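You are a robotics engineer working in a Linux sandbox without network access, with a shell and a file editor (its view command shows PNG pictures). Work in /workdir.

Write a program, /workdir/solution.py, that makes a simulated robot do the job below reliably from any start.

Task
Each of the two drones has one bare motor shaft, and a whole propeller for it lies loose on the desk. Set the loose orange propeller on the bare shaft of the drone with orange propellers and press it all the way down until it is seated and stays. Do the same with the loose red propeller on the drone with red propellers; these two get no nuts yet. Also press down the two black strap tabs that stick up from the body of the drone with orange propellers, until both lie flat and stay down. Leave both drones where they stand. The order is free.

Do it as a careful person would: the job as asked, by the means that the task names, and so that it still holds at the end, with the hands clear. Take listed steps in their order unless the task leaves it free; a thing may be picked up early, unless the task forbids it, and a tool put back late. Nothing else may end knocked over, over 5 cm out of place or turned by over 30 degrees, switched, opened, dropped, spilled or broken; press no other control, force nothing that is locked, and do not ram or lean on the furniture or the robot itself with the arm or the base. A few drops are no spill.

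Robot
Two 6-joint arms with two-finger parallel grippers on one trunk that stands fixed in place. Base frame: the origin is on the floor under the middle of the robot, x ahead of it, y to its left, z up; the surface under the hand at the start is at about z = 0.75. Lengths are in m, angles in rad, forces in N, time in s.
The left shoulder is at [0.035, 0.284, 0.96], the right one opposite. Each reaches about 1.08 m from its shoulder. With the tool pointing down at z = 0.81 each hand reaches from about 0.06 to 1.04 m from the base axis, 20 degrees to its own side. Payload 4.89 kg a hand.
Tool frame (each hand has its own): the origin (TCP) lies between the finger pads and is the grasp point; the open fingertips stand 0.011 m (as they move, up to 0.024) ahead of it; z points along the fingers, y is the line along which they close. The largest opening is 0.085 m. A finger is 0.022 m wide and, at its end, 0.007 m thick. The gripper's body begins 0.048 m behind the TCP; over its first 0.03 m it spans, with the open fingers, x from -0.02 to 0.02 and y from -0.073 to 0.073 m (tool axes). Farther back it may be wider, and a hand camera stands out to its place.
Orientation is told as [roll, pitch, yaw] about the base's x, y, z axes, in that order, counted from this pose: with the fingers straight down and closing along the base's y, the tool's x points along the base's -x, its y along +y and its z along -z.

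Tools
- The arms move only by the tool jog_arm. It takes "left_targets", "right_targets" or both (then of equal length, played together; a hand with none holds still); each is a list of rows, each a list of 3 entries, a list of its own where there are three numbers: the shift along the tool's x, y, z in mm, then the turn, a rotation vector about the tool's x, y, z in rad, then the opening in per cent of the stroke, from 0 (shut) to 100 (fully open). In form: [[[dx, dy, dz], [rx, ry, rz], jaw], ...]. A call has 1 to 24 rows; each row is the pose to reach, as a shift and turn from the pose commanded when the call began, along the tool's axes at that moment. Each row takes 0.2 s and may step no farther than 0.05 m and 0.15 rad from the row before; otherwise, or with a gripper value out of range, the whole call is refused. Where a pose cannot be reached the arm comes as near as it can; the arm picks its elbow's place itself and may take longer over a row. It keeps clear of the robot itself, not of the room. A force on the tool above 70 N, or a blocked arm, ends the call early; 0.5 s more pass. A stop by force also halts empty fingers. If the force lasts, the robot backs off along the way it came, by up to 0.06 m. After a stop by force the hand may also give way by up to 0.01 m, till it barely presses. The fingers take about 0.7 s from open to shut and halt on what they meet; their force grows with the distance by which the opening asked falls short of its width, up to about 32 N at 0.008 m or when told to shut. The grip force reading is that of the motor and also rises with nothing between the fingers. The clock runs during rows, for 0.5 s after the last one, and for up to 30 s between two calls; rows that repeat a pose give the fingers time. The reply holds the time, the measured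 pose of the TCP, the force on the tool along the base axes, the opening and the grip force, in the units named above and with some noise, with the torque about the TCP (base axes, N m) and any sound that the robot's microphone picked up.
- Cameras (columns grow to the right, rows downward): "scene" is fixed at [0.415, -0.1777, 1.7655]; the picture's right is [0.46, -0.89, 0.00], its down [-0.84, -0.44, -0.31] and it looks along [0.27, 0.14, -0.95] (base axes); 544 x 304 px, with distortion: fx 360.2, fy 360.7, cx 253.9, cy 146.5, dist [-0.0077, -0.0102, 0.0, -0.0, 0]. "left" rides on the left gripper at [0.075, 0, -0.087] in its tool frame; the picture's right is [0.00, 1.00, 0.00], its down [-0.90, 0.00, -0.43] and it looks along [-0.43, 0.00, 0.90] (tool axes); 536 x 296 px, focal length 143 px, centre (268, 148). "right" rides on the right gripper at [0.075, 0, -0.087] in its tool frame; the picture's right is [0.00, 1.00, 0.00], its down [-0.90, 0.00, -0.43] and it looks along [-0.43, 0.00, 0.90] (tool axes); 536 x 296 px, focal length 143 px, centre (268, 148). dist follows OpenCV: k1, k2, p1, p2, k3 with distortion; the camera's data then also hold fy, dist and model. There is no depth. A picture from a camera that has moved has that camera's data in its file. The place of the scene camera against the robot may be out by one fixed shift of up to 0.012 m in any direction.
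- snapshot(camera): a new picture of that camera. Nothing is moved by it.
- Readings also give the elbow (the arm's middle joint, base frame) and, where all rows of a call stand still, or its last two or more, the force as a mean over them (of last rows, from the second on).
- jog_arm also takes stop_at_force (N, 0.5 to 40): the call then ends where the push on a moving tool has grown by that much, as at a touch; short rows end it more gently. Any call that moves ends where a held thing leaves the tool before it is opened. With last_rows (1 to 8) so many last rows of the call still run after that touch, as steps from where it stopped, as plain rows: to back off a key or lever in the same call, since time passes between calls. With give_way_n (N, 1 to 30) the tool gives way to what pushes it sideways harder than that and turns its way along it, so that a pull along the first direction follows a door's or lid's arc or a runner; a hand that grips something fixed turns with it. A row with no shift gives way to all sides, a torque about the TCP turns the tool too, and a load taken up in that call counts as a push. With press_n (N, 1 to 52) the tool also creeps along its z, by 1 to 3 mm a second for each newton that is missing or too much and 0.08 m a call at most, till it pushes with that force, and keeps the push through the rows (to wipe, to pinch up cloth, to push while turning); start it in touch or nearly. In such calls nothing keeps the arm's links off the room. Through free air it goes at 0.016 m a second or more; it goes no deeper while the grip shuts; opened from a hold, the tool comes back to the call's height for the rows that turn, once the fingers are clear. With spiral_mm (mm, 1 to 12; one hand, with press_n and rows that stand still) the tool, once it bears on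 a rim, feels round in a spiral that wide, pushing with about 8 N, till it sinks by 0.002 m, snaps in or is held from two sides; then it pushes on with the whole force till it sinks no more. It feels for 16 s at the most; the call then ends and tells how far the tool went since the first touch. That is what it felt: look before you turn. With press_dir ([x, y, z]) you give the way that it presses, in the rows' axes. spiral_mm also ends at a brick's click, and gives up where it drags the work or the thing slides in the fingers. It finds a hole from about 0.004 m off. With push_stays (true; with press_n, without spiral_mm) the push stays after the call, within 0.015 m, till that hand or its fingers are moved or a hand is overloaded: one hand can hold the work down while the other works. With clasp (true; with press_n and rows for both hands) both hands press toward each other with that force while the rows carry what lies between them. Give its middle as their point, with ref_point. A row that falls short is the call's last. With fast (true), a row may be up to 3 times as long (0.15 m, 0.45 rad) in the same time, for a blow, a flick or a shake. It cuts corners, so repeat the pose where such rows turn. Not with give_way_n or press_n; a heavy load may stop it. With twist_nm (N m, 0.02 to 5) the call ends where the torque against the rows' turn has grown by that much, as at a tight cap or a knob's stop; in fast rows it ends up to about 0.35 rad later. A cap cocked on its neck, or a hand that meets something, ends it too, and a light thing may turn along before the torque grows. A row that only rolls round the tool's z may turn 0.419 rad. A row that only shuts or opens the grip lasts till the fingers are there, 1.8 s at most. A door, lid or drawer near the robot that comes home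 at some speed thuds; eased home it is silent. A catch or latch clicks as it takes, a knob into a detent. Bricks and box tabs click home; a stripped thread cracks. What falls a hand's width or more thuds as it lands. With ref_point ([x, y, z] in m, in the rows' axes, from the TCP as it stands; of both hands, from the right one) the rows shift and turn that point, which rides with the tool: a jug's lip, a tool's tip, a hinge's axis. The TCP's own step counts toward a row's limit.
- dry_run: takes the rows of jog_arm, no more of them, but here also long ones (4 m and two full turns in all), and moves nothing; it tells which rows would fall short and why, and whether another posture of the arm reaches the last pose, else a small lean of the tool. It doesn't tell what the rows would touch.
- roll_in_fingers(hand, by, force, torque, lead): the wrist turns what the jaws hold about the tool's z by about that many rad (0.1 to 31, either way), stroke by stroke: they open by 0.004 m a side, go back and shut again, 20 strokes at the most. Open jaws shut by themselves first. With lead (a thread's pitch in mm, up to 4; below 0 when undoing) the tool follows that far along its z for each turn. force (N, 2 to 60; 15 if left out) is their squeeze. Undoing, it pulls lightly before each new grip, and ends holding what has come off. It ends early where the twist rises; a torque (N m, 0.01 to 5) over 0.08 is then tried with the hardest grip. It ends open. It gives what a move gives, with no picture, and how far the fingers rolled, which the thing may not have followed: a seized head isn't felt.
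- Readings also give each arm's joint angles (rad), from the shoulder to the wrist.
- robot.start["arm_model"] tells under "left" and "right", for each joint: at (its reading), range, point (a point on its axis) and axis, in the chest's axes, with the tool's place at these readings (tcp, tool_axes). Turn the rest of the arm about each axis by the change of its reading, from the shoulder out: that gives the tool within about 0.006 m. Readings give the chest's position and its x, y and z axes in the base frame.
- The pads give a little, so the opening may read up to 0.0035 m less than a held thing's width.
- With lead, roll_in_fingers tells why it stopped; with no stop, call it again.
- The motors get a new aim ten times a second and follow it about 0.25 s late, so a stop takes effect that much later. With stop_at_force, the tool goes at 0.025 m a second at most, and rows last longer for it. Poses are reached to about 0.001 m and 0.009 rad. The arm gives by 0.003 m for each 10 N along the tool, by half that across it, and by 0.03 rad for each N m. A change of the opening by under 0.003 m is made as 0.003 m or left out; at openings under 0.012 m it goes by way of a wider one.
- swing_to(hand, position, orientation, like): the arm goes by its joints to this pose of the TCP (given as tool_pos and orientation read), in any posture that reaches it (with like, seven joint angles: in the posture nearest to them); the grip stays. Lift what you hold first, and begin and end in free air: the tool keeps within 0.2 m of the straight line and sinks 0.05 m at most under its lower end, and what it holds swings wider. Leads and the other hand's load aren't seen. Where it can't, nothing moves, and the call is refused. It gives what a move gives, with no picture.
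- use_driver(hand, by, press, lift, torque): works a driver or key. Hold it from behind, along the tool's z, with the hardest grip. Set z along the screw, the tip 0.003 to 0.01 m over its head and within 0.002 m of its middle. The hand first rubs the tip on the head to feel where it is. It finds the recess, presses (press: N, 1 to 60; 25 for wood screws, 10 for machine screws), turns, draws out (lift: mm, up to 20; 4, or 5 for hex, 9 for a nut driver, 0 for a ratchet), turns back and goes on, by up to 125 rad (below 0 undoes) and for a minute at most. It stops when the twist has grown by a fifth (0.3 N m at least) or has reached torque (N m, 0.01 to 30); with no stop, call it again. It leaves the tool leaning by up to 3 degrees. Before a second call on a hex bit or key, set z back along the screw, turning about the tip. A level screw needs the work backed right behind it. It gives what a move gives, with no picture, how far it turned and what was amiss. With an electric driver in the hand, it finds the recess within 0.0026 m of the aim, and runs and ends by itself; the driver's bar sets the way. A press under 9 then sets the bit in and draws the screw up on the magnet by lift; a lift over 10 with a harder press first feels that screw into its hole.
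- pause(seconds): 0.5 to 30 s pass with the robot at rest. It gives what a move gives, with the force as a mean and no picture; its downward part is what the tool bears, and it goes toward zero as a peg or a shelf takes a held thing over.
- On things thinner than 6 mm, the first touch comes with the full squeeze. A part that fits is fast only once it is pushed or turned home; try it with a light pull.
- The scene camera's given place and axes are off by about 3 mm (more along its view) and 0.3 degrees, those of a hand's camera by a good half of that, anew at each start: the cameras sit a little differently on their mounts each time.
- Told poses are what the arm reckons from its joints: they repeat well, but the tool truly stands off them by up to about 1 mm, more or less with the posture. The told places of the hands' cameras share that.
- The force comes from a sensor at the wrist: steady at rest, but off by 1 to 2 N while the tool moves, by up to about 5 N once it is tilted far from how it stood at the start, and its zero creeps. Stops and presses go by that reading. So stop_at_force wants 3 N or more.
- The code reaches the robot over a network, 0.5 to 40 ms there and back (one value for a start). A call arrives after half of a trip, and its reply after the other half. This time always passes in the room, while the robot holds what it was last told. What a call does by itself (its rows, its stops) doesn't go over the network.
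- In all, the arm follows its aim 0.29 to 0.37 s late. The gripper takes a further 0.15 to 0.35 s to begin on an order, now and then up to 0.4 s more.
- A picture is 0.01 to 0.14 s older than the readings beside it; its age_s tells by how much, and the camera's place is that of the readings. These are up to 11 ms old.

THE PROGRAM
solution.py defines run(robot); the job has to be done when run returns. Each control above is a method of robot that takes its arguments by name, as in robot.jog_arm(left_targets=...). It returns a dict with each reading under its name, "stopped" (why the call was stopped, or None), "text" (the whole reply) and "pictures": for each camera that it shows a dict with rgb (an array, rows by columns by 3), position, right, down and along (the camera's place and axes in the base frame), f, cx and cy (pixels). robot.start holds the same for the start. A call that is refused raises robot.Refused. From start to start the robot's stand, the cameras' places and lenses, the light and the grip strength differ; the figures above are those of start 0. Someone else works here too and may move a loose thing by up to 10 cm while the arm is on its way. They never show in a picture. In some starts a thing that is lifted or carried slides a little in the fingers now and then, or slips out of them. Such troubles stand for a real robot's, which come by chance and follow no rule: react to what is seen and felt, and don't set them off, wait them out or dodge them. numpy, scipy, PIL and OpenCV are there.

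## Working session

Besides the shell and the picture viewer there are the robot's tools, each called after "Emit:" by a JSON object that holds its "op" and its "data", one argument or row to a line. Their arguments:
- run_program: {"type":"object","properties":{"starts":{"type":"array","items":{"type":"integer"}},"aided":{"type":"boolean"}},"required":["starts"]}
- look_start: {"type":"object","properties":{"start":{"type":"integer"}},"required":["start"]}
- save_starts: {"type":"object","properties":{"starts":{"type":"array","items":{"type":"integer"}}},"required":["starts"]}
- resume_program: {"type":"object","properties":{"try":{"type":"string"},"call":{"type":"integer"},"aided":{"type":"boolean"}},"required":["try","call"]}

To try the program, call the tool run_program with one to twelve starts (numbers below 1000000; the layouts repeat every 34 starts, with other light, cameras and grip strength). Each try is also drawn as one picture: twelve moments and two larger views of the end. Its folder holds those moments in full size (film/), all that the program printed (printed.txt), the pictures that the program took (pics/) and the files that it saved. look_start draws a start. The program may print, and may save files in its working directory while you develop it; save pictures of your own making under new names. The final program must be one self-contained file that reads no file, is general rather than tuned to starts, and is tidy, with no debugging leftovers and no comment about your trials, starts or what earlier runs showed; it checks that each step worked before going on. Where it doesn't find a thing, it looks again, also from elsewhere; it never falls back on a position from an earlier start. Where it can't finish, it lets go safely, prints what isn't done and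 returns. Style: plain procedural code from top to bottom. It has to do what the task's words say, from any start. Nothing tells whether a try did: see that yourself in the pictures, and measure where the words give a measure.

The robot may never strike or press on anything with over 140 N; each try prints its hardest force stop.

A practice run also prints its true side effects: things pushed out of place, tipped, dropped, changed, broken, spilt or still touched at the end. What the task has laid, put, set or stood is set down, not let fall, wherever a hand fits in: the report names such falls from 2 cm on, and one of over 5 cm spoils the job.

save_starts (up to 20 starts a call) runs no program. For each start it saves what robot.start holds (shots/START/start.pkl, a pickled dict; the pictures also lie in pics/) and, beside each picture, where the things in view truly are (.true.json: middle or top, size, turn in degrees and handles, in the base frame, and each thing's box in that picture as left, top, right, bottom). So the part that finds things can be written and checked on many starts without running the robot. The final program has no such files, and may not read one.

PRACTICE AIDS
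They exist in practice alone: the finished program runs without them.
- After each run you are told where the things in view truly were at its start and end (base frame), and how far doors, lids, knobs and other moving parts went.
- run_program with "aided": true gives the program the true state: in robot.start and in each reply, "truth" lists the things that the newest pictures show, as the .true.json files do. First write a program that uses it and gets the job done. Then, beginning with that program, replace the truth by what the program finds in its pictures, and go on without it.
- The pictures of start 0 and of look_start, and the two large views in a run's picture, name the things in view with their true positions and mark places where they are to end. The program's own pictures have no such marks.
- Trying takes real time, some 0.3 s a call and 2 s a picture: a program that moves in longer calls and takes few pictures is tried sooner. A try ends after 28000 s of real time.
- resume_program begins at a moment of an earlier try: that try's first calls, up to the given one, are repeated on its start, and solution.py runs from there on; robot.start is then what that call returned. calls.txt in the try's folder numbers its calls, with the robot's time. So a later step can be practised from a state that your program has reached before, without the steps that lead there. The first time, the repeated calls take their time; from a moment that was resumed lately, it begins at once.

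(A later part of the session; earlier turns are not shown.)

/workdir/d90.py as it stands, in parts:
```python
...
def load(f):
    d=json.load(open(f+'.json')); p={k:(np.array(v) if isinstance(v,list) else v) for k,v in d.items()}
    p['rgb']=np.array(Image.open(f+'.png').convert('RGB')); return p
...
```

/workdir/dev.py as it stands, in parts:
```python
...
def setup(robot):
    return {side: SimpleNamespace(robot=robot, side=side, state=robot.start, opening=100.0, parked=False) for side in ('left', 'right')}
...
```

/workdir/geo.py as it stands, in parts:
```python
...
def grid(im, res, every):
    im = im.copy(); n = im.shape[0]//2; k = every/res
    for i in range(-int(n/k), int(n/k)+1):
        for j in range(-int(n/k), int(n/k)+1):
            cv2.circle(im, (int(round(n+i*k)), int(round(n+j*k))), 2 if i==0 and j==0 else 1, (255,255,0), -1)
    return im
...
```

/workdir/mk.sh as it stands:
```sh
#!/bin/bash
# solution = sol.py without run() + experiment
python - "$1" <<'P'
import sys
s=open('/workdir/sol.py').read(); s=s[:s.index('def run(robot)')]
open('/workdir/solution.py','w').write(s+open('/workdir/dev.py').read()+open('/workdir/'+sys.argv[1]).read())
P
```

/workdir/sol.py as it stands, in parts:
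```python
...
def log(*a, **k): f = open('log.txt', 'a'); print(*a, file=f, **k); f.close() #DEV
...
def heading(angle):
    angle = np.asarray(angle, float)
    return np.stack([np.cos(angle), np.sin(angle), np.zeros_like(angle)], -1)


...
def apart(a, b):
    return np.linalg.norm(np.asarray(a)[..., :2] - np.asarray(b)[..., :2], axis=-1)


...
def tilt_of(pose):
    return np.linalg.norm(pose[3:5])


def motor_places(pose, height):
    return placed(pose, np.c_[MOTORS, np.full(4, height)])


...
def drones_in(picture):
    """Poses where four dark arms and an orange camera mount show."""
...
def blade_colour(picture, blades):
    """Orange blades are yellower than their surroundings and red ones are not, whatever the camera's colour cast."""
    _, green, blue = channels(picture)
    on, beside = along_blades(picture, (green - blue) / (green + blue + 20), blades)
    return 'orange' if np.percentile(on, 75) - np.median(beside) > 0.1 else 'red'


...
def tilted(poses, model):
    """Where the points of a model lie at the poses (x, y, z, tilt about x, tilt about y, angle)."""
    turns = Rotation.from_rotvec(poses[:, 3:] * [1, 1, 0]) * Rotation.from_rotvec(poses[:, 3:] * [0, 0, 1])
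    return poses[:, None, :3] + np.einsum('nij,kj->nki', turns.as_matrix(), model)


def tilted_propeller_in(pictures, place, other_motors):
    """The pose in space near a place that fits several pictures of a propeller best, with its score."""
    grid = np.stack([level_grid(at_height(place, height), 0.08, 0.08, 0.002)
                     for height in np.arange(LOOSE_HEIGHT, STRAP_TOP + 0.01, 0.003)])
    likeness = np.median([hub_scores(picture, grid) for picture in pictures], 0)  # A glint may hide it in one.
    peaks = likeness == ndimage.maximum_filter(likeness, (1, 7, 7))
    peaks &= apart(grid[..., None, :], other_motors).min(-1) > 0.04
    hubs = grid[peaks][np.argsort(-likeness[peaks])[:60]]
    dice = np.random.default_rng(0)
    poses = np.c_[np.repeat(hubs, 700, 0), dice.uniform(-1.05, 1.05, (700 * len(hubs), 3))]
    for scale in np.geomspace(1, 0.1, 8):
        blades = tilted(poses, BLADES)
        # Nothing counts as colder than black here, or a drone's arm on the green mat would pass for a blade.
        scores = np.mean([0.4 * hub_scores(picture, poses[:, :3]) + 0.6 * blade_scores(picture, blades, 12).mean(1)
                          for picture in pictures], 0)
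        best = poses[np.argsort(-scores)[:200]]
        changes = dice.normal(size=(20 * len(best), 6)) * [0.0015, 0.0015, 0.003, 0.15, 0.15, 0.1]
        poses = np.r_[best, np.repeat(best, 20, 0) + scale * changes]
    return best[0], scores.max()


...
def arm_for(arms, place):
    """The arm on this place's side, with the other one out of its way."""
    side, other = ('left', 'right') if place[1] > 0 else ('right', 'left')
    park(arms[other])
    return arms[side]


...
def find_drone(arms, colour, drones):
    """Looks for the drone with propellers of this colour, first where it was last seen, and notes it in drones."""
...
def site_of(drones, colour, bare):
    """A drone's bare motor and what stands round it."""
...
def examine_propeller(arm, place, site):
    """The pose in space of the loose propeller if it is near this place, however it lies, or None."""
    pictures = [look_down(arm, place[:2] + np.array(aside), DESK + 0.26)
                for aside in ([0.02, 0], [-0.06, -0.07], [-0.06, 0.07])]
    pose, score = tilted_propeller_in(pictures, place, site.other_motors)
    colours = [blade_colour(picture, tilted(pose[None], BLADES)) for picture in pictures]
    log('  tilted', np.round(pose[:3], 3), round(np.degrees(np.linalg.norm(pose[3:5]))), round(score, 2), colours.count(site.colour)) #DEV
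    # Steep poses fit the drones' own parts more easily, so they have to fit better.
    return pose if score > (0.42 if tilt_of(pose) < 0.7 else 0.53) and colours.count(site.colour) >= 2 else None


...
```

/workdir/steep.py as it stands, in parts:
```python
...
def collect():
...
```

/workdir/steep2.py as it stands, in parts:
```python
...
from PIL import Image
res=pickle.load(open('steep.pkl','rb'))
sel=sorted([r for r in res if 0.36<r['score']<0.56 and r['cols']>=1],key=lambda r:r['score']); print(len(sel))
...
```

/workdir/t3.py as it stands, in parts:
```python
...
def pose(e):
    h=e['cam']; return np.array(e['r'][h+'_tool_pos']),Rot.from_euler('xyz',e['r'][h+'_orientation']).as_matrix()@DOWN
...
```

View /workdir/v.png

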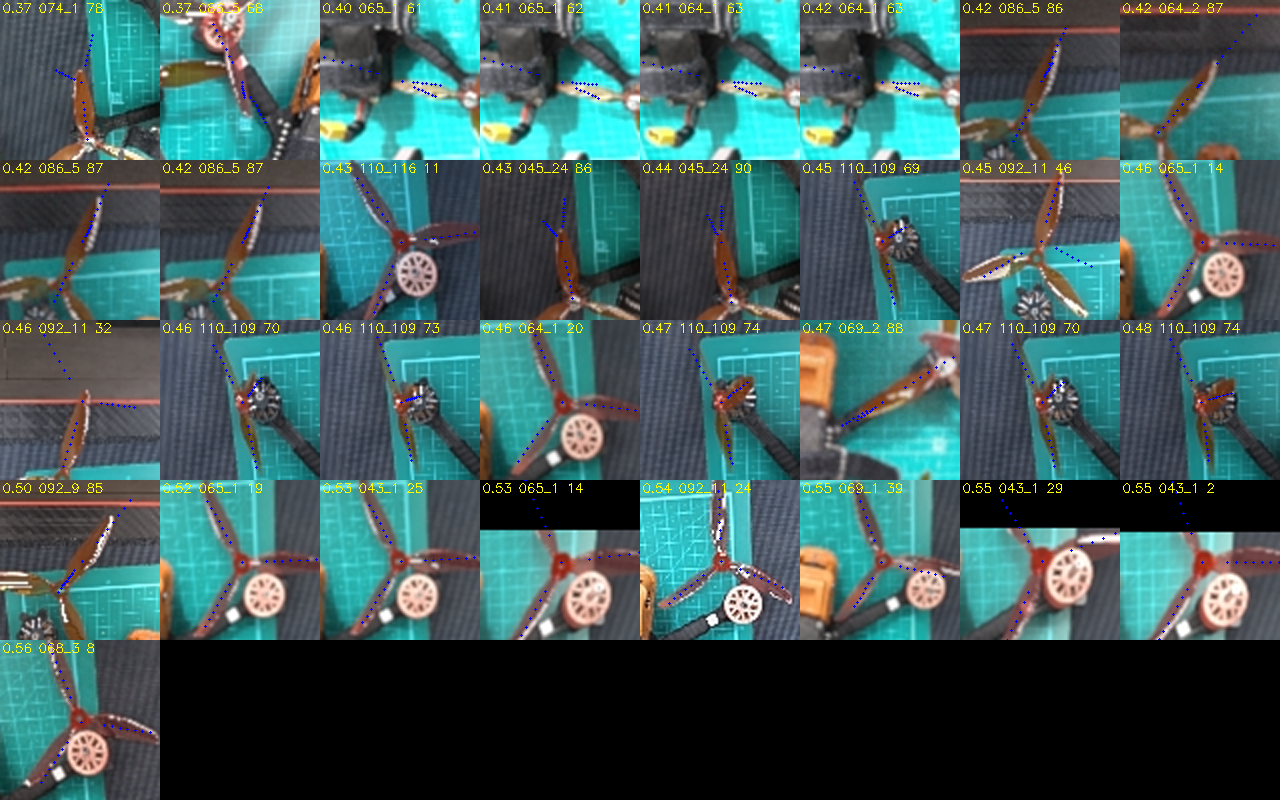

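```bash
cd /workdir && python - <<'E'
import pickle,numpy as np,final_v10 as S
res=pickle.load(open('steep.pkl','rb'))
print([(r['fs'][0][5:].replace('/pics',''),round(r['score'],2),round(np.degrees(S.tilt_of(r['pose']))),r['cols']) for r in res if r['score']<0.45 and S.apart(r['pose'],r['motor'])<0.045])
print('steep true',[(r['fs'][0][5:].replace('/pics',''),round(r['score'],2),round(np.degrees(S.tilt_of(r['pose']))),round(1000*S.apart(r['pose'],r['motor']))) for r in res if r['score']>0.53 and S.tilt_of(r['pose'])>0.7])
s=open('sol.py').read()
a="""    # Steep poses fit the drones' own parts more easily, so they have to fit better.
    return pose if score > (0.42 if tilt_of(pose) < 0.7 else 0.53) and colours.count(site.colour) >= 2 else None
"""
b="""    # Any single blade can pass for a steep propeller, so one that does not lean on the bare motor has to fit better.
    needed = 0.42 if tilt_of(pose) < 0.7 or apart(pose, site.motor) < 0.035 else 0.53
    return pose if score > needed and colours.count(site.colour) >= 2 else None
"""
assert s.count(a)==1; open('sol.py','w').write(s.replace(a,b))
E
./mk.sh e207.py; cat dev.py | head -30
```

```text
[('110_start109/137_right.png', 0.45, 70, 2), ('110_start116/111_left.png', 0.43, 11, 3)]
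steep true [('043_start1/134_right.png', 0.69, 47, 5), ('043_start1/183_right.png', 0.66, 52, 12), ('043_start1/536_left.png', 0.64, 45, 5), ('043_start1/555_left.png', 0.65, 41, 18), ('044_start3/598_left.png', 0.68, 45, 5), ('045_start24/073_right.png', 0.74, 44, 4), ('064_start1/375_left.png', 0.61, 65, 31), ('064_start2/050_right.png', 0.65, 51, 244), ('064_start2/117_right.png', 0.64, 49, 244), ('064_start2/592_left.png', 0.57, 41, 243), ('068_start3/125_right.png', 0.84, 44, 39), ('069_start2/1104_left.png', 0.56, 81, 34), ('087_start71/084_right.png', 0.84, 46, 29), ('092_start11/203_right.png', 0.75, 49, 22), ('092_start11/230_right.png', 0.79, 40, 22), ('107_start88/077_right.png', 0.87, 41, 6)]
import pickle
np.set_printoptions(precision=4, suppress=True)
K = {}
def look(arm):
    r = arm.robot.snapshot(camera=arm.side)
    for t in r.get('truth') or []: K[t['name']] = t
    return r['pictures'][arm.side]
def setup(robot):
    return {side: SimpleNamespace(robot=robot, side=side, state=robot.start, opening=100.0, parked=False) for side in ('left', 'right')}
def tru(name):
    t = K.get(name, {}); return t.get('centre'), t.get('yaw'), t.get('tilt'), t.get('foot_top_z')
RED = 'red nose starboard propeller'; AMBER = 'amber nose port propeller'
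```

Emit:
{"op": "resume_program", "data": {
  "try": "110_start109",
  "call": 52,
  "aided": true
}}

```text
start 109: the program ran to its end; ended at 238 s after 118 calls; force stops 0; side effects: none; picture: runs/111_start109/film.png
truly, at the start (base frame, m): amber drone nose port motor middle [0.695, -0.205, 0.776], turned to -0.0 degrees (shut 0.0, open 360.0); red drone nose starboard motor middle [0.715, 0.209, 0.776], turned to 0.0 degrees (shut 0.0, open 360.0); amber drone nose strap tab middle [0.789, -0.075, 0.808], turned to 70.0 degrees (shut 0.0, open 70.0); amber drone tail strap tab middle [0.814, -0.201, 0.817], turned to 70.0 degrees (shut 0.0, open 70.0); amber nose port propeller middle [0.7, -0.396, 0.757], turned -90.0 degrees; amber drone nose battery strap middle [0.781, -0.13, 0.797], slid to -0.0 (shut -0.003, open 0.003); amber tail port propeller middle [0.818, -0.221, 0.788], turned -90.0 degrees; amber-propeller drone middle [0.775, -0.126, 0.777], turned -99.0 degrees; red drone nose strap tab middle [0.777, 0.147, 0.796], turned to -0.0 degrees (shut 0.0, open 70.0); amber drone tail battery strap middle [0.823, -0.146, 0.797], slid to -0.0 (shut -0.003, open 0.003); red drone nose battery strap middle [0.772, 0.122, 0.79], slid to -0.0 (shut -0.003, open 0.003); amber nose starboard propeller middle [0.727, -0.012, 0.788], turned -90.0 degrees; desk pad middle [0.775, -0.097, 0.751], turned -89.0 degrees; red nose port propeller middle [0.69, 0.019, 0.786], turned -89.0 degrees; amber drone nose starboard motor middle [0.723, -0.024, 0.776], turned to -0.1 degrees (shut 0.0, open 360.0); red-propeller drone middle [0.767, 0.109, 0.777], turned -99.0 degrees
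truly, at the end (base frame, m): amber drone nose port motor middle [0.697, -0.206, 0.776], turned to -16.8 degrees (shut 0.0, open 360.0); red drone nose starboard motor middle [0.716, 0.209, 0.776], turned to 0.0 degrees (shut 0.0, open 360.0); amber drone nose strap tab middle [0.784, -0.106, 0.81], turned to -0.0 degrees (shut 0.0, open 70.0); amber drone tail strap tab middle [0.821, -0.166, 0.81], turned to -0.0 degrees (shut 0.0, open 70.0); amber nose port propeller middle [0.661, -0.374, 0.757], turned -130.0 degrees; propeller nut middle [0.83, -0.226, 0.795], turned -89.0 degrees; padded pouch middle [0.87, -0.377, 0.77]; amber tail port propeller middle [0.82, -0.219, 0.788], turned -89.0 degrees; amber drone tail port motor middle [0.83, -0.226, 0.776], turned to -0.0 degrees (shut 0.0, open 360.0); speaker volume knob middle [0.95, -0.404, 0.777], turned to 130.0 degrees (shut 0.0, open 270.0); amber drone tail battery strap middle [0.824, -0.144, 0.797], slid to 0.0 (shut -0.003, open 0.003); amber drone nose battery strap middle [0.781, -0.129, 0.797], slid to 0.0003 (shut -0.003, open 0.003); drone video goggles middle [0.743, -0.592, 0.801], turned -20.0 degrees; main speaker middle [1.014, -0.358, 0.837], turned -93.0 degrees; amber drone power socket middle [0.872, -0.146, 0.805], turned to 32.0 degrees (shut -15.0, open 45.0); red nose starboard propeller middle [0.713, 0.371, 0.754], turned -90.0 degrees
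truly, parts that move: amber drone nose port motor turns from 0 (shut) to 360 (open) degrees: -0 at the start, -16.8 to -0 on the way, -16.8 at the end; red drone nose starboard motor turns from 0 (shut) to 360 (open) degrees: 0 at the start, 0 to 0 on the way, 0 at the end; amber drone nose strap tab turns from 0 (shut) to 70 (open) degrees: 70 at the start, -0 to 70 on the way, -0 at the end; amber drone tail strap tab turns from 0 (shut) to 70 (open) degrees: 70 at the start, -0 to 70 on the way, -0 at the end; amber drone nose battery strap slides from -3 (shut) to 3 (open) mm: -0 at the start, -0 to 0.3 on the way, 0.3 at the end; red drone nose strap tab turns from 0 (shut) to 70 (open) degrees: -0 at the start, -0 to -0 on the way, -0 at the end; amber drone tail battery strap slides from -3 (shut) to 3 (open) mm: -0 at the start, -0 to 0.1 on the way, 0 at the end; red drone nose battery strap slides from -3 (shut) to 3 (open) mm: -0 at the start, -0 to -0 on the way, -0 at the end
  propeller orange [ 0.693 -0.219  0.786  1.238  0.434 -0.243]
  hub seen None
     move_by_hub:771 z 0.811 w 0.0241 STOP ([0.684, -0.225, 0.78], -156.0, 77, [0.709, 0.852])
  by hub 1.59 0.89 -0.013 False floor 0.7873 0.0129 20.9 [ 0.1  0.7 -0.7]
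     move_by_hub:779 z 0.823 w 0.0115 STOP ([0.659, -0.239, 0.759], -133.0, 1, [0.754, 0.764])
  by hub failed 1.59 -0.013 0.7990947808753608 stopped in row 9 (right hand): the held thing left
  propeller orange [ 0.667 -0.229  0.762  0.033 -0.025 -0.238]
  hub seen [3.5 2.4 0. ]
     move_by_hub:771 z 0.795 w 0.0199 STOP ([0.659, -0.239, 0.759], -133.0, 1, [0.754, 0.764])
  by hub -1.54 0.68 0.001 True floor 0.7693 0.0199 0.0 [ 0.3 -1.4  1.8]
  by hub failed -1.54 0.001 0.7693277520610007 stopped in row 7 (right hand): the force on the to
  propeller orange [ 0.669 -0.228  0.76  -0.02  -0.027 -0.237]
  blade [ [ 0.655 -0.182  0.759] 0.011
     move_by_blade:803 z 0.779 w 0.0269 STOP ([0.659, -0.239, 0.759], -133.0, 1, [0.754, 0.764])
  blade [ taken 0.7788 0.7795 0.0112 [0.6 0.4 2. ] 2.3
  propeller orange [ 0.665 -0.23   0.763  0.083 -0.013 -0.21 ]
  hub seen [5.3 1.7 0. ]
     move_by_hub:771 z 0.779 w 0.0203 STOP ([0.659, -0.239, 0.759], -131.0, 1, [0.754, 0.764])
  by hub -2.56 0.89 0.01 True floor 0.7562 0.0133 17.9 [-0.5 -0.2  1.3]
     move_by_hub:780 z 0.780 w 0.0133 STOP ([0.661, -0.374, 0.757], -131.0, 0, [0.753, 0.762])
  propeller orange [ 0.669 -0.362  0.756  0.     0.     1.892]
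```

```bash
cd /workdir && python - <<'E'
import pickle,json,numpy as np,final_v10 as S
res=pickle.load(open('steep.pkl','rb'))
for r in res:
    c=np.array(json.load(open(r['fs'][0][:-4]+'.json'))['position'])-[0.02,0,0]
    if S.apart(c,r['motor'])<0.05 and (r['score']<0.42 or r['cols']<2): print(r['fs'][0][5:].replace('/pics',''),'red' if r['red'] else 'orange',round(r['score'],2),round(np.degrees(S.tilt_of(r['pose']))),round(1000*S.apart(r['pose'],r['motor'])),r['cols'])
v=[r['score'] for r in res if S.apart(r['pose'],r['motor'])<0.045 and r['red']]; print('red near',len(v),np.round(np.sort(v)[:12],2))
v=[r['score'] for r in res if S.apart(r['pose'],r['motor'])<0.045 and not r['red']]; print('orange near',len(v),np.round(np.sort(v)[:12],2))
E
cat > e210.py <<'E'
def run(robot):
    arms = setup(robot); drones = {}
    find_drone(arms, 'red', drones); find_drone(arms, 'orange', drones)
    for colour, bare in (('orange', 0), ('red', 1)):
        site = site_of(drones, colour, bare)
        for off in ((0, 0), (0.01, 0.01)):
            examine_propeller(arm_for(arms, site.motor), site.motor + 0.02 * heading(site.outward) + [*off, 0], site)
            log('  tilted motor', colour, np.round(site.motor, 3))
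    print(''.join(l[:125].rstrip()+'\n' for l in open('log.txt') if 'tilted' in l))
E
./mk.sh e210.py
```

```text
064_start2/152_right.png orange 0.43 38 102 0
074_start1/091_right.png orange 0.37 79 87 2
086_start5/214_right.png orange 0.42 87 67 2
red near 57 [0.43 0.46 0.46 0.52 0.53 0.53 0.54 0.55 0.55 0.55 0.56 0.56]
orange near 70 [0.45 0.46 0.46 0.47 0.47 0.48 0.66 0.66 0.66 0.67 0.67 0.69]
```

Emit:
{"op": "run_program", "data": {
  "starts": [2,7,96,99],
  "aided": true
}}

```text
start 2: the program ran to its end; ended at 48 s after 36 calls; force stops 0; side effects: none; picture: runs/112_start2/film.png
truly, at the start (base frame, m): amber drone nose port motor middle [0.745, -0.205, 0.776], turned to -0.0 degrees (shut 0.0, open 360.0); red drone nose starboard motor middle [0.765, 0.209, 0.776], turned to 0.0 degrees (shut 0.0, open 360.0); amber drone nose strap tab middle [0.839, -0.075, 0.808], turned to 70.0 degrees (shut 0.0, open 70.0); amber drone tail strap tab middle [0.864, -0.201, 0.817], turned to 70.0 degrees (shut 0.0, open 70.0); amber nose port propeller middle [0.75, -0.396, 0.757], turned -90.0 degrees; red drone nose strap tab middle [0.827, 0.147, 0.796], turned to -0.0 degrees (shut 0.0, open 70.0); red drone nose battery strap middle [0.822, 0.122, 0.79], slid to -0.0 (shut -0.003, open 0.003); red nose port propeller middle [0.74, 0.019, 0.786], turned -89.0 degrees; amber drone nose battery strap middle [0.831, -0.13, 0.797], slid to -0.0 (shut -0.003, open 0.003); red drone nose port motor middle [0.736, 0.031, 0.775], turned to 0.3 degrees (shut 0.0, open 360.0); red-propeller drone middle [0.817, 0.109, 0.777], turned -99.0 degrees; amber-propeller drone middle [0.825, -0.126, 0.777], turned -99.0 degrees; red drone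 tail battery strap middle [0.861, 0.09, 0.792], slid to -0.0 (shut -0.003, open 0.003); amber tail port propeller middle [0.868, -0.221, 0.788], turned -90.0 degrees; red drone tail strap tab middle [0.857, 0.065, 0.797], turned to -0.0 degrees (shut 0.0, open 70.0); red nose starboard propeller middle [0.763, 0.371, 0.754], turned -90.0 degrees
truly, at the end (base frame, m): amber drone nose port motor middle [0.745, -0.205, 0.776], turned to -0.0 degrees (shut 0.0, open 360.0); red drone nose starboard motor middle [0.765, 0.209, 0.776], turned to 0.0 degrees (shut 0.0, open 360.0); amber drone nose strap tab middle [0.839, -0.075, 0.808], turned to 70.0 degrees (shut 0.0, open 70.0); amber drone tail strap tab middle [0.864, -0.201, 0.817], turned to 70.0 degrees (shut 0.0, open 70.0); red nose starboard propeller middle [0.763, 0.371, 0.754], turned -90.0 degrees; tied strap bundle middle [0.881, 0.246, 0.77], turned -88.0 degrees; red drone nose strap tab middle [0.827, 0.147, 0.796], turned to -0.0 degrees (shut 0.0, open 70.0); red tail starboard propeller middle [0.894, 0.199, 0.786], turned -90.0 degrees; red drone tail starboard motor middle [0.897, 0.187, 0.776], turned to -0.3 degrees (shut 0.0, open 360.0); red drone nose battery strap middle [0.822, 0.122, 0.79], slid to -0.0 (shut -0.003, open 0.003); red-propeller drone middle [0.817, 0.109, 0.777], turned -99.0 degrees; neck strap middle [0.98, 0.26, 0.763], its own corners [[0.989, 0.388, 0.751], [0.92, 0.301, 0.753], [0.92, 0.301, 0.774], [0.992, 0.389, 0.772]], 36% lying open; yellow battery plug middle [0.949, 0.424, 0.754], turned -180.0 degrees; red drone tail battery strap middle [0.861, 0.09, 0.792], slid to -0.0 (shut -0.003, open 0.003); red drone power socket middle [0.915, 0.099, 0.807],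 turned to 8.0 degrees (shut -15.0, open 45.0); red drone power wires middle [0.904, 0.093, 0.788], turned to -0.0 degrees (shut -10.0, open 10.0)
truly, parts that move: amber drone nose port motor turns from 0 (shut) to 360 (open) degrees: -0 at the start, -0 to -0 on the way, -0 at the end; red drone nose starboard motor turns from 0 (shut) to 360 (open) degrees: 0 at the start, 0 to 0 on the way, 0 at the end; amber drone nose strap tab turns from 0 (shut) to 70 (open) degrees: 70 at the start, 70 to 70 on the way, 70 at the end; amber drone tail strap tab turns from 0 (shut) to 70 (open) degrees: 70 at the start, 70 to 70 on the way, 70 at the end; red drone nose strap tab turns from 0 (shut) to 70 (open) degrees: -0 at the start, -0 to -0 on the way, -0 at the end; red drone nose battery strap slides from -3 (shut) to 3 (open) mm: -0 at the start, -0 to -0 on the way, -0 at the end; amber drone nose battery strap slides from -3 (shut) to 3 (open) mm: -0 at the start, -0 to -0 on the way, -0 at the end; red drone nose port motor turns from 0 (shut) to 360 (open) degrees: 0.3 at the start, 0.3 to 0.3 on the way, 0.3 at the end
  tilted [ 0.82  -0.241  0.788] 84 0.39 3
  tilted motor orange [ 0.742 -0.206  0.798]
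  tilted [ 0.832 -0.24   0.774] 91 0.39 2
  tilted motor orange [ 0.742 -0.206  0.798]
  tilted [0.849 0.18  0.822] 66 0.38 3
  tilted motor red [0.765 0.209 0.798]
  tilted [0.863 0.182 0.8  ] 72 0.4 3
  tilted motor red [0.765 0.209 0.798]

start 7: the program ran to its end; ended at 50 s after 38 calls; force stops 0; side effects: none; picture: runs/112_start7/film.png
truly, at the start (base frame, m): amber drone nose port motor middle [0.695, -0.205, 0.776], turned to -0.0 degrees (shut 0.0, open 360.0); red drone nose starboard motor middle [0.715, 0.209, 0.776], turned to 0.0 degrees (shut 0.0, open 360.0); amber drone nose strap tab middle [0.789, -0.075, 0.808], turned to 70.0 degrees (shut 0.0, open 70.0); amber drone tail strap tab middle [0.814, -0.201, 0.817], turned to 70.0 degrees (shut 0.0, open 70.0); amber nose port propeller middle [0.7, -0.396, 0.757], turned -90.0 degrees; red nose port propeller middle [0.69, 0.019, 0.786], turned -89.0 degrees; red drone nose port motor middle [0.686, 0.031, 0.775], turned to 0.3 degrees (shut 0.0, open 360.0); amber tail port propeller middle [0.818, -0.221, 0.788], turned -90.0 degrees; amber drone nose battery strap middle [0.781, -0.13, 0.797], slid to -0.0 (shut -0.003, open 0.003); amber drone tail port motor middle [0.827, -0.228, 0.776], turned to -0.0 degrees (shut 0.0, open 360.0); red drone nose strap tab middle [0.777, 0.147, 0.796], turned to -0.0 degrees (shut 0.0, open 70.0); red drone nose battery strap middle [0.772, 0.122, 0.79], slid to -0.0 (shut -0.003, open 0.003); amber drone tail battery strap middle [0.823, -0.146, 0.797], slid to -0.0 (shut -0.003, open 0.003); amber-propeller drone middle [0.775, -0.126, 0.777], turned -99.0 degrees; red-propeller drone middle [0.767, 0.109, 0.777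], turned -99.0 degrees; amber nose starboard propeller middle [0.727, -0.012, 0.788], turned -90.0 degrees
truly, at the end (base frame, m): amber drone nose port motor middle [0.695, -0.205, 0.776], turned to -0.0 degrees (shut 0.0, open 360.0); red drone nose starboard motor middle [0.715, 0.209, 0.776], turned to 0.0 degrees (shut 0.0, open 360.0); amber drone nose strap tab middle [0.789, -0.075, 0.808], turned to 70.0 degrees (shut 0.0, open 70.0); amber drone tail strap tab middle [0.814, -0.201, 0.817], turned to 70.0 degrees (shut 0.0, open 70.0); red nose starboard propeller middle [0.713, 0.371, 0.754], turned -90.0 degrees; tied strap bundle middle [0.831, 0.247, 0.77], turned -88.0 degrees; red drone nose strap tab middle [0.777, 0.147, 0.796], turned to -0.0 degrees (shut 0.0, open 70.0); red tail starboard propeller middle [0.844, 0.199, 0.786], turned -90.0 degrees; red drone tail starboard motor middle [0.847, 0.187, 0.776], turned to -0.3 degrees (shut 0.0, open 360.0); red drone nose battery strap middle [0.772, 0.122, 0.79], slid to -0.0 (shut -0.003, open 0.003); red-propeller drone middle [0.767, 0.109, 0.777], turned -99.0 degrees; neck strap middle [0.93, 0.26, 0.763], its own corners [[0.939, 0.388, 0.751], [0.87, 0.301, 0.753], [0.87, 0.301, 0.774], [0.942, 0.389, 0.772]], 36% lying open; yellow battery plug middle [0.899, 0.424, 0.754], turned -180.0 degrees; red drone tail battery strap middle [0.811, 0.09, 0.792], slid to -0.0 (shut -0.003, open 0.003); red drone power socket middle [0.865, 0.099, 0.807], turned to 8.0 degrees (shut -15.0, open 45.0); red drone power wires middle [0.854, 0.093, 0.788], turned to -0.0 degrees (shut -10.0, open 10.0)
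truly, parts that move: amber drone nose port motor turns from 0 (shut) to 360 (open) degrees: -0 at the start, -0 to -0 on the way, -0 at the end; red drone nose starboard motor turns from 0 (shut) to 360 (open) degrees: 0 at the start, 0 to 0 on the way, 0 at the end; amber drone nose strap tab turns from 0 (shut) to 70 (open) degrees: 70 at the start, 70 to 70 on the way, 70 at the end; amber drone tail strap tab turns from 0 (shut) to 70 (open) degrees: 70 at the start, 70 to 70 on the way, 70 at the end; red drone nose port motor turns from 0 (shut) to 360 (open) degrees: 0.3 at the start, 0.3 to 0.3 on the way, 0.3 at the end; amber drone nose battery strap slides from -3 (shut) to 3 (open) mm: -0 at the start, -0 to -0 on the way, -0 at the end; amber drone tail port motor turns from 0 (shut) to 360 (open) degrees: -0 at the start, -0 to -0 on the way, -0 at the end; red drone nose strap tab turns from 0 (shut) to 70 (open) degrees: -0 at the start, -0 to -0 on the way, -0 at the end
  tilted [ 0.776 -0.241  0.793] 86 0.44 3
  tilted motor orange [ 0.695 -0.206  0.798]
  tilted [ 0.779 -0.242  0.784] 90 0.49 3
  tilted motor orange [ 0.695 -0.206  0.798]
  tilted [0.806 0.172 0.791] 73 0.37 3
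  tilted motor red [0.72  0.21  0.798]
  tilted [0.816 0.173 0.784] 68 0.4 3
  tilted motor red [0.72  0.21  0.798]

start 96: the program ran to its end; ended at 50 s after 38 calls; force stops 0; side effects: none; picture: runs/112_start96/film.png
truly, at the start (base frame, m): amber drone nose port motor middle [0.695, -0.205, 0.776], turned to -0.0 degrees (shut 0.0, open 360.0); red drone nose starboard motor middle [0.715, 0.209, 0.776], turned to 0.0 degrees (shut 0.0, open 360.0); amber drone nose strap tab middle [0.789, -0.075, 0.808], turned to 70.0 degrees (shut 0.0, open 70.0); amber drone tail strap tab middle [0.814, -0.201, 0.817], turned to 70.0 degrees (shut 0.0, open 70.0); red nose port propeller middle [0.69, 0.019, 0.786], turned -89.0 degrees; red drone nose port motor middle [0.686, 0.031, 0.775], turned to 0.3 degrees (shut 0.0, open 360.0); red drone nose strap tab middle [0.777, 0.147, 0.796], turned to -0.0 degrees (shut 0.0, open 70.0); amber nose port propeller middle [0.7, -0.396, 0.757], turned -90.0 degrees; red drone nose battery strap middle [0.772, 0.122, 0.79], slid to -0.0 (shut -0.003, open 0.003); red-propeller drone middle [0.767, 0.109, 0.777], turned -99.0 degrees; amber nose starboard propeller middle [0.727, -0.012, 0.788], turned -90.0 degrees; amber drone nose battery strap middle [0.781, -0.13, 0.797], slid to -0.0 (shut -0.003, open 0.003); amber tail port propeller middle [0.818, -0.221, 0.788], turned -90.0 degrees; amber drone nose starboard motor middle [0.723, -0.024, 0.776], turned to -0.1 degrees (shut 0.0, open 360.0); amber drone tail port motor middle [0.827, -0.228, 0.776], turned to -0.0 degrees (shut 0.0, open 360.0); red drone tail strap tab middle [0.807, 0.065, 0.797], turned to -0.0 degrees (shut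 0.0, open 70.0)
truly, at the end (base frame, m): amber drone nose port motor middle [0.695, -0.205, 0.776], turned to -0.0 degrees (shut 0.0, open 360.0); red drone nose starboard motor middle [0.715, 0.209, 0.776], turned to 0.0 degrees (shut 0.0, open 360.0); amber drone nose strap tab middle [0.789, -0.075, 0.808], turned to 70.0 degrees (shut 0.0, open 70.0); amber drone tail strap tab middle [0.814, -0.201, 0.817], turned to 70.0 degrees (shut 0.0, open 70.0); red nose starboard propeller middle [0.713, 0.371, 0.754], turned -90.0 degrees; tied strap bundle middle [0.831, 0.247, 0.77], turned -88.0 degrees; red drone nose strap tab middle [0.777, 0.147, 0.796], turned to -0.0 degrees (shut 0.0, open 70.0); red tail starboard propeller middle [0.844, 0.199, 0.786], turned -90.0 degrees; red drone tail starboard motor middle [0.847, 0.187, 0.776], turned to -0.3 degrees (shut 0.0, open 360.0); red drone nose battery strap middle [0.772, 0.122, 0.79], slid to -0.0 (shut -0.003, open 0.003); red-propeller drone middle [0.767, 0.109, 0.777], turned -99.0 degrees; neck strap middle [0.93, 0.26, 0.763], its own corners [[0.939, 0.388, 0.751], [0.87, 0.301, 0.753], [0.87, 0.301, 0.774], [0.942, 0.389, 0.772]], 36% lying open; yellow battery plug middle [0.899, 0.424, 0.754], turned -180.0 degrees; red drone tail battery strap middle [0.811, 0.09, 0.792], slid to -0.0 (shut -0.003, open 0.003); red drone power socket middle [0.865, 0.099, 0.807], turned to 8.0 degrees (shut -15.0, open 45.0); red drone power wires middle [0.854, 0.093, 0.788], turned to -0.0 degrees (shut -10.0, open 10.0)
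truly, parts that move: amber drone nose port motor turns from 0 (shut) to 360 (open) degrees: -0 at the start, -0 to -0 on the way, -0 at the end; red drone nose starboard motor turns from 0 (shut) to 360 (open) degrees: 0 at the start, 0 to 0 on the way, 0 at the end; amber drone nose strap tab turns from 0 (shut) to 70 (open) degrees: 70 at the start, 70 to 70 on the way, 70 at the end; amber drone tail strap tab turns from 0 (shut) to 70 (open) degrees: 70 at the start, 70 to 70 on the way, 70 at the end; red drone nose port motor turns from 0 (shut) to 360 (open) degrees: 0.3 at the start, 0.3 to 0.3 on the way, 0.3 at the end; red drone nose strap tab turns from 0 (shut) to 70 (open) degrees: -0 at the start, -0 to -0 on the way, -0 at the end; red drone nose battery strap slides from -3 (shut) to 3 (open) mm: -0 at the start, -0 to -0 on the way, -0 at the end; amber drone nose battery strap slides from -3 (shut) to 3 (open) mm: -0 at the start, -0 to -0 on the way, -0 at the end
  tilted [ 0.779 -0.243  0.777] 69 0.41 3
  tilted motor orange [ 0.699 -0.208  0.798]
  tilted [ 0.786 -0.243  0.771] 89 0.45 2
  tilted motor orange [ 0.699 -0.208  0.798]
  tilted [0.798 0.182 0.829] 64 0.33 3
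  tilted motor red [0.716 0.211 0.798]
  tilted [0.811 0.186 0.811] 70 0.37 3
  tilted motor red [0.716 0.211 0.798]

start 99: the program ran to its end; ended at 49 s after 36 calls; force stops 0; side effects: none; picture: runs/112_start99/film.png
truly, at the start (base frame, m): amber drone nose port motor middle [0.745, -0.205, 0.776], turned to -0.0 degrees (shut 0.0, open 360.0); red drone nose starboard motor middle [0.765, 0.209, 0.776], turned to 0.0 degrees (shut 0.0, open 360.0); amber drone nose strap tab middle [0.839, -0.075, 0.808], turned to 70.0 degrees (shut 0.0, open 70.0); amber drone tail strap tab middle [0.864, -0.201, 0.817], turned to 70.0 degrees (shut 0.0, open 70.0); amber nose port propeller middle [0.75, -0.396, 0.757], turned -90.0 degrees; amber drone nose battery strap middle [0.831, -0.13, 0.797], slid to -0.0 (shut -0.003, open 0.003); amber-propeller drone middle [0.825, -0.126, 0.777], turned -99.0 degrees; amber tail port propeller middle [0.868, -0.221, 0.788], turned -90.0 degrees; amber drone tail battery strap middle [0.873, -0.146, 0.797], slid to -0.0 (shut -0.003, open 0.003); amber nose starboard propeller middle [0.777, -0.012, 0.788], turned -90.0 degrees; amber drone nose starboard motor middle [0.773, -0.024, 0.776], turned to -0.1 degrees (shut 0.0, open 360.0); desk pad middle [0.825, -0.097, 0.751], turned -89.0 degrees; red nose port propeller middle [0.74, 0.019, 0.786], turned -89.0 degrees; red drone nose port motor middle [0.736, 0.031, 0.775], turned to 0.3 degrees (shut 0.0, open 360.0); red drone nose strap tab middle [0.827, 0.147, 0.796], turned to -0.0 degrees (shut 0.0, open 70.0); red drone nose battery strap middle [0.822, 0.122, 0.79], slid to -0.0 (shut -0.003, open 0.003)
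truly, at the end (base frame, m): amber drone nose port motor middle [0.745, -0.205, 0.776], turned to -0.0 degrees (shut 0.0, open 360.0); red drone nose starboard motor middle [0.765, 0.209, 0.776], turned to 0.0 degrees (shut 0.0, open 360.0); amber drone nose strap tab middle [0.839, -0.075, 0.808], turned to 70.0 degrees (shut 0.0, open 70.0); amber drone tail strap tab middle [0.864, -0.201, 0.817], turned to 70.0 degrees (shut 0.0, open 70.0); red nose starboard propeller middle [0.763, 0.371, 0.754], turned -90.0 degrees; tied strap bundle middle [0.881, 0.246, 0.77], turned -88.0 degrees; red drone nose strap tab middle [0.827, 0.147, 0.796], turned to -0.0 degrees (shut 0.0, open 70.0); red tail starboard propeller middle [0.894, 0.199, 0.786], turned -90.0 degrees; red drone tail starboard motor middle [0.897, 0.187, 0.776], turned to -0.3 degrees (shut 0.0, open 360.0); red drone nose battery strap middle [0.822, 0.122, 0.79], slid to -0.0 (shut -0.003, open 0.003); red-propeller drone middle [0.817, 0.109, 0.777], turned -99.0 degrees; neck strap middle [0.98, 0.26, 0.763], its own corners [[0.989, 0.388, 0.751], [0.92, 0.301, 0.753], [0.92, 0.301, 0.774], [0.992, 0.389, 0.772]], 36% lying open; yellow battery plug middle [0.949, 0.424, 0.754], turned -180.0 degrees; red drone tail battery strap middle [0.861, 0.09, 0.792], slid to -0.0 (shut -0.003, open 0.003); red drone power socket middle [0.915, 0.099, 0.807], turned to 8.0 degrees (shut -15.0, open 45.0); red drone power wires middle [0.904, 0.093, 0.788], turned to -0.0 degrees (shut -10.0, open 10.0)
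truly, parts that move: amber drone nose port motor turns from 0 (shut) to 360 (open) degrees: -0 at the start, -0 to -0 on the way, -0 at the end; red drone nose starboard motor turns from 0 (shut) to 360 (open) degrees: 0 at the start, 0 to 0 on the way, 0 at the end; amber drone nose strap tab turns from 0 (shut) to 70 (open) degrees: 70 at the start, 70 to 70 on the way, 70 at the end; amber drone tail strap tab turns from 0 (shut) to 70 (open) degrees: 70 at the start, 70 to 70 on the way, 70 at the end; amber drone nose battery strap slides from -3 (shut) to 3 (open) mm: -0 at the start, -0 to -0 on the way, -0 at the end; amber drone tail battery strap slides from -3 (shut) to 3 (open) mm: -0 at the start, -0 to -0 on the way, -0 at the end; amber drone nose starboard motor turns from 0 (shut) to 360 (open) degrees: -0.1 at the start, -0.1 to -0.1 on the way, -0.1 at the end; red drone nose port motor turns from 0 (shut) to 360 (open) degrees: 0.3 at the start, 0.3 to 0.3 on the way, 0.3 at the end
  tilted [ 0.827 -0.243  0.787] 81 0.42 3
  tilted motor orange [ 0.747 -0.209  0.798]
  tilted [ 0.834 -0.243  0.775] 90 0.48 3
  tilted motor orange [ 0.747 -0.209  0.798]
  tilted [0.85  0.178 0.824] 64 0.31 3
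  tilted motor red [0.767 0.209 0.798]
  tilted [0.863 0.169 0.781] 70 0.34 3
  tilted motor red [0.767 0.209 0.798]
```

```bash
cd /workdir && cp sol_v10.py sol.py && python - <<'E'
s=open('sol.py').read()
def rep(a,b):
    global s
    assert s.count(a)==1,a
    s=s.replace(a,b)
rep("def tilted_propeller_in(pictures, place, other_motors):","def tilted_propeller_in(pictures, place, site):")
rep("apart(grid[..., None, :], other_motors)","apart(grid[..., None, :], site.other_motors)")
rep("""                          for picture in pictures], 0)
        best = poses""","""                          for picture in pictures], 0)
        # A propeller that slips mostly ends at the bare motor, and nothing else there looks like one.
        scores += np.interp(apart(poses, site.motor), [0.03, 0.05], [0.11, 0.0])
        best = poses""")
rep("tilted_propeller_in(pictures, place, site.other_motors)","tilted_propeller_in(pictures, place, site)")
open('sol.py','w').write(s)
E
cat > steep3.py <<'E'
import glob,json,pickle,numpy as np,final_v10 as O,sol as S,rp,steep
from types import SimpleNamespace
from multiprocessing import Pool
def extra():
    out=[]
    for run in sorted(glob.glob('runs/112_start*')):
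        fs=sorted((f for f in glob.glob(run+'/pics/*.png') if 'scene' not in f and '/000' not in f),key=steep.num)
        P=[(f,np.array(json.load(open(f[:-4]+'.json'))['position'])) for f in fs]; dr={}
        for f,p in P:
            if abs(p[2]-1.05)<0.006:
                for q,s in O.drones_in(rp.load(f)):
                    if s>0.4 and O.apart(q,p)<0.02: dr[bool(q[1]>0)]=q
        P=[e for e in P if abs(e[1][2]-1.01)<0.006]
        for i in range(0,len(P)-2,3): out.append(([e[0] for e in P[i:i+3]],(P[i+1][1]+P[i+2][1])/2+[0.06,0,0],dr,i>=6))
    return out
def one(t):
    fs,place,dr,red=t
    ms=np.r_[S.motor_places(dr[False],S.MOUNTED_HEIGHT),S.motor_places(dr[True],S.MOUNTED_HEIGHT)]; k=5 if red else 0
    ps=[rp.load(f) for f in fs]; pose,sc=S.tilted_propeller_in(ps,place,SimpleNamespace(motor=ms[k],other_motors=np.delete(ms,k,0))); b=S.tilted(pose[None],S.BLADES)
    return dict(fs=fs,red=red,pose=pose,score=float(sc),motor=ms[k],cols=[S.blade_colour(p,b) for p in ps].count('red' if red else 'orange'))
if __name__=='__main__':
    T=steep.collect()+extra(); print(len(T),flush=True)
    with Pool(2) as P: res=P.map(one,T,4)
    pickle.dump(res,open('steep3.pkl','wb'))
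E
cat > steep4.py <<'E'
import pickle,numpy as np,final_v10 as S
old={r['fs'][0]:r for r in pickle.load(open('steep.pkl','rb'))}
ok=lambda r:r['score']>(0.42 if S.tilt_of(r['pose'])<0.7 else 0.53) and r['cols']>=2
show=lambda r:'%.2f t%2.0f z%.3f d%3.0f c%d %s'%(r['score'],np.degrees(S.tilt_of(r['pose'])),r['pose'][2],1000*S.apart(r['pose'],r['motor']),r['cols'],'OK' if ok(r) else '--')
d=[]
for r in pickle.load(open('steep3.pkl','rb')):
    o=old.get(r['fs'][0]); name=r['fs'][0][5:].replace('/pics','')
    if o is None: print('bare',name,show(r)); continue
    if ok(o) and ok(r): d.append(1000*S.apart(o['pose'],r['pose']))
    if ok(o)!=ok(r) or ok(r) and (d[-1]>2.5 or np.linalg.norm(o['pose'][3:5]-r['pose'][3:5])>0.25): print(name,show(o),'->',show(r),'%.1f'%(1000*S.apart(o['pose'],r['pose'])))
print(np.round(np.percentile(d,[50,90,99]),2))
E
export OMP_NUM_THREADS=1 OPENBLAS_NUM_THREADS=1; python steep3.py && python steep4.py
```

```text
243multiprocessing.pool.RemoteTraceback: 
"""
Traceback (most recent call last):
  File "/workdir/steep3.py", line 18, in one
    ms=np.r_[S.motor_places(dr[False],S.MOUNTED_HEIGHT),S.motor_places(dr[True],S.MOUNTED_HEIGHT)]; k=5 if red else 0
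                                                                       ~~^^^^^^
KeyError: True
"""

The above exception was the direct cause of the following exception:

Traceback (most recent call last):
  File "/workdir/steep3.py", line 23, in <module>
    with Pool(2) as P: res=P.map(one,T,4)
                           ~~~~~^^^^^^^^^
KeyError: True
```

```bash
cd /workdir && sed -i 's/if s>0.4 and O.apart(q,p)<0.02/if s>0.33 and O.apart(q,p)<0.05/; s/if abs(p\[2\]-1.05)<0.006:/if abs(p[2]-1.05)<0.012:/' steep3.py && python -c "
import steep3
print([(t[0][0][5:],sorted(t[2]),t[3]) for t in steep3.extra()][::4], len(steep3.extra()))" && export OMP_NUM_THREADS=1 OPENBLAS_NUM_THREADS=1 && python steep3.py && python steep4.py
```

```text
[('112_start2/pics/016_right.png', [False, True], False), ('112_start7/pics/019_right.png', [False, True], False), ('112_start96/pics/018_right.png', [False, True], False), ('112_start99/pics/016_right.png', [False, True], False)] 16
243
043_start1/430_left.png 0.55 t 2 z0.760 d 34 c3 OK -> 0.66 t27 z0.765 d 30 c3 OK 4.7
065_start1/453_left.png 0.60 t29 z0.756 d 50 c3 OK -> 0.60 t18 z0.755 d 49 c3 OK 2.3
068_start3/507_right.png 0.57 t27 z0.762 d 72 c3 OK -> 0.59 t78 z0.759 d 23 c2 OK 48.6
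069_start1/1059_left.png 0.60 t34 z0.754 d 41 c3 OK -> 0.65 t 8 z0.760 d 39 c3 OK 2.9
069_start2/970_left.png 0.67 t15 z0.761 d 47 c3 OK -> 0.69 t18 z0.756 d 45 c3 OK 1.8
069_start2/1097_left.png 0.38 t77 z0.799 d 91 c0 -- -> 0.54 t81 z0.771 d 32 c3 OK 81.6
092_start11/076_right.png 0.46 t32 z0.748 d 95 c2 OK -> 0.49 t87 z0.761 d 24 c2 -- 75.0
092_start11/083_right.png 0.66 t11 z0.758 d 40 c3 OK -> 0.73 t 9 z0.755 d 35 c3 OK 4.5
092_start11/673_left.png 0.54 t25 z0.761 d 40 c3 OK -> 0.60 t 7 z0.754 d 37 c3 OK 3.3
092_start9/196_right.png 0.67 t12 z0.762 d 39 c3 OK -> 0.75 t12 z0.756 d 34 c3 OK 4.9
092_start9/506_left.png 0.67 t18 z0.760 d 51 c3 OK -> 0.67 t20 z0.757 d 48 c3 OK 3.3
110_start109/070_right.png 0.47 t70 z0.784 d 12 c3 -- -> 0.58 t70 z0.785 d 12 c3 OK 0.4
110_start109/077_right.png 0.47 t75 z0.784 d 12 c2 -- -> 0.58 t75 z0.784 d 13 c2 OK 0.3
110_start109/087_right.png 0.46 t74 z0.790 d 11 c2 -- -> 0.57 t74 z0.790 d 11 c2 OK 0.0
110_start109/122_right.png 0.46 t71 z0.785 d 12 c3 -- -> 0.57 t71 z0.785 d 12 c3 OK 0.2
110_start109/128_right.png 0.48 t75 z0.785 d 13 c3 -- -> 0.59 t75 z0.785 d 12 c3 OK 0.6
110_start109/137_right.png 0.45 t70 z0.788 d 12 c2 -- -> 0.56 t70 z0.788 d 12 c2 OK 0.0
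bare 112_start2/016_right.png 0.40 t87 z0.789 d 89 c3 --
bare 112_start2/023_right.png 0.40 t88 z0.785 d 90 c3 --
bare 112_start2/031_left.png 0.43 t84 z0.781 d  7 c3 --
bare 112_start2/038_left.png 0.44 t81 z0.780 d  8 c3 --
bare 112_start7/019_right.png 0.42 t85 z0.795 d 87 c2 --
bare 112_start7/026_right.png 0.49 t90 z0.783 d 93 c3 --
bare 112_start7/034_left.png 0.47 t90 z0.779 d  4 c3 --
bare 112_start7/041_left.png 0.46 t86 z0.773 d  2 c3 --
bare 112_start96/018_right.png 0.42 t82 z0.784 d 85 c3 --
bare 112_start96/025_right.png 0.47 t90 z0.775 d 90 c3 --
bare 112_start96/034_left.png 0.42 t93 z0.781 d  4 c3 --
bare 112_start96/041_left.png 0.43 t90 z0.780 d  3 c3 --
bare 112_start99/016_right.png 0.42 t99 z0.786 d 88 c3 --
bare 112_start99/023_right.png 0.49 t90 z0.778 d 92 c3 --
bare 112_start99/032_left.png 0.40 t84 z0.756 d  4 c3 --
bare 112_start99/039_left.png 0.41 t88 z0.780 d  3 c3 --
[0.24 1.58 4.82]
```

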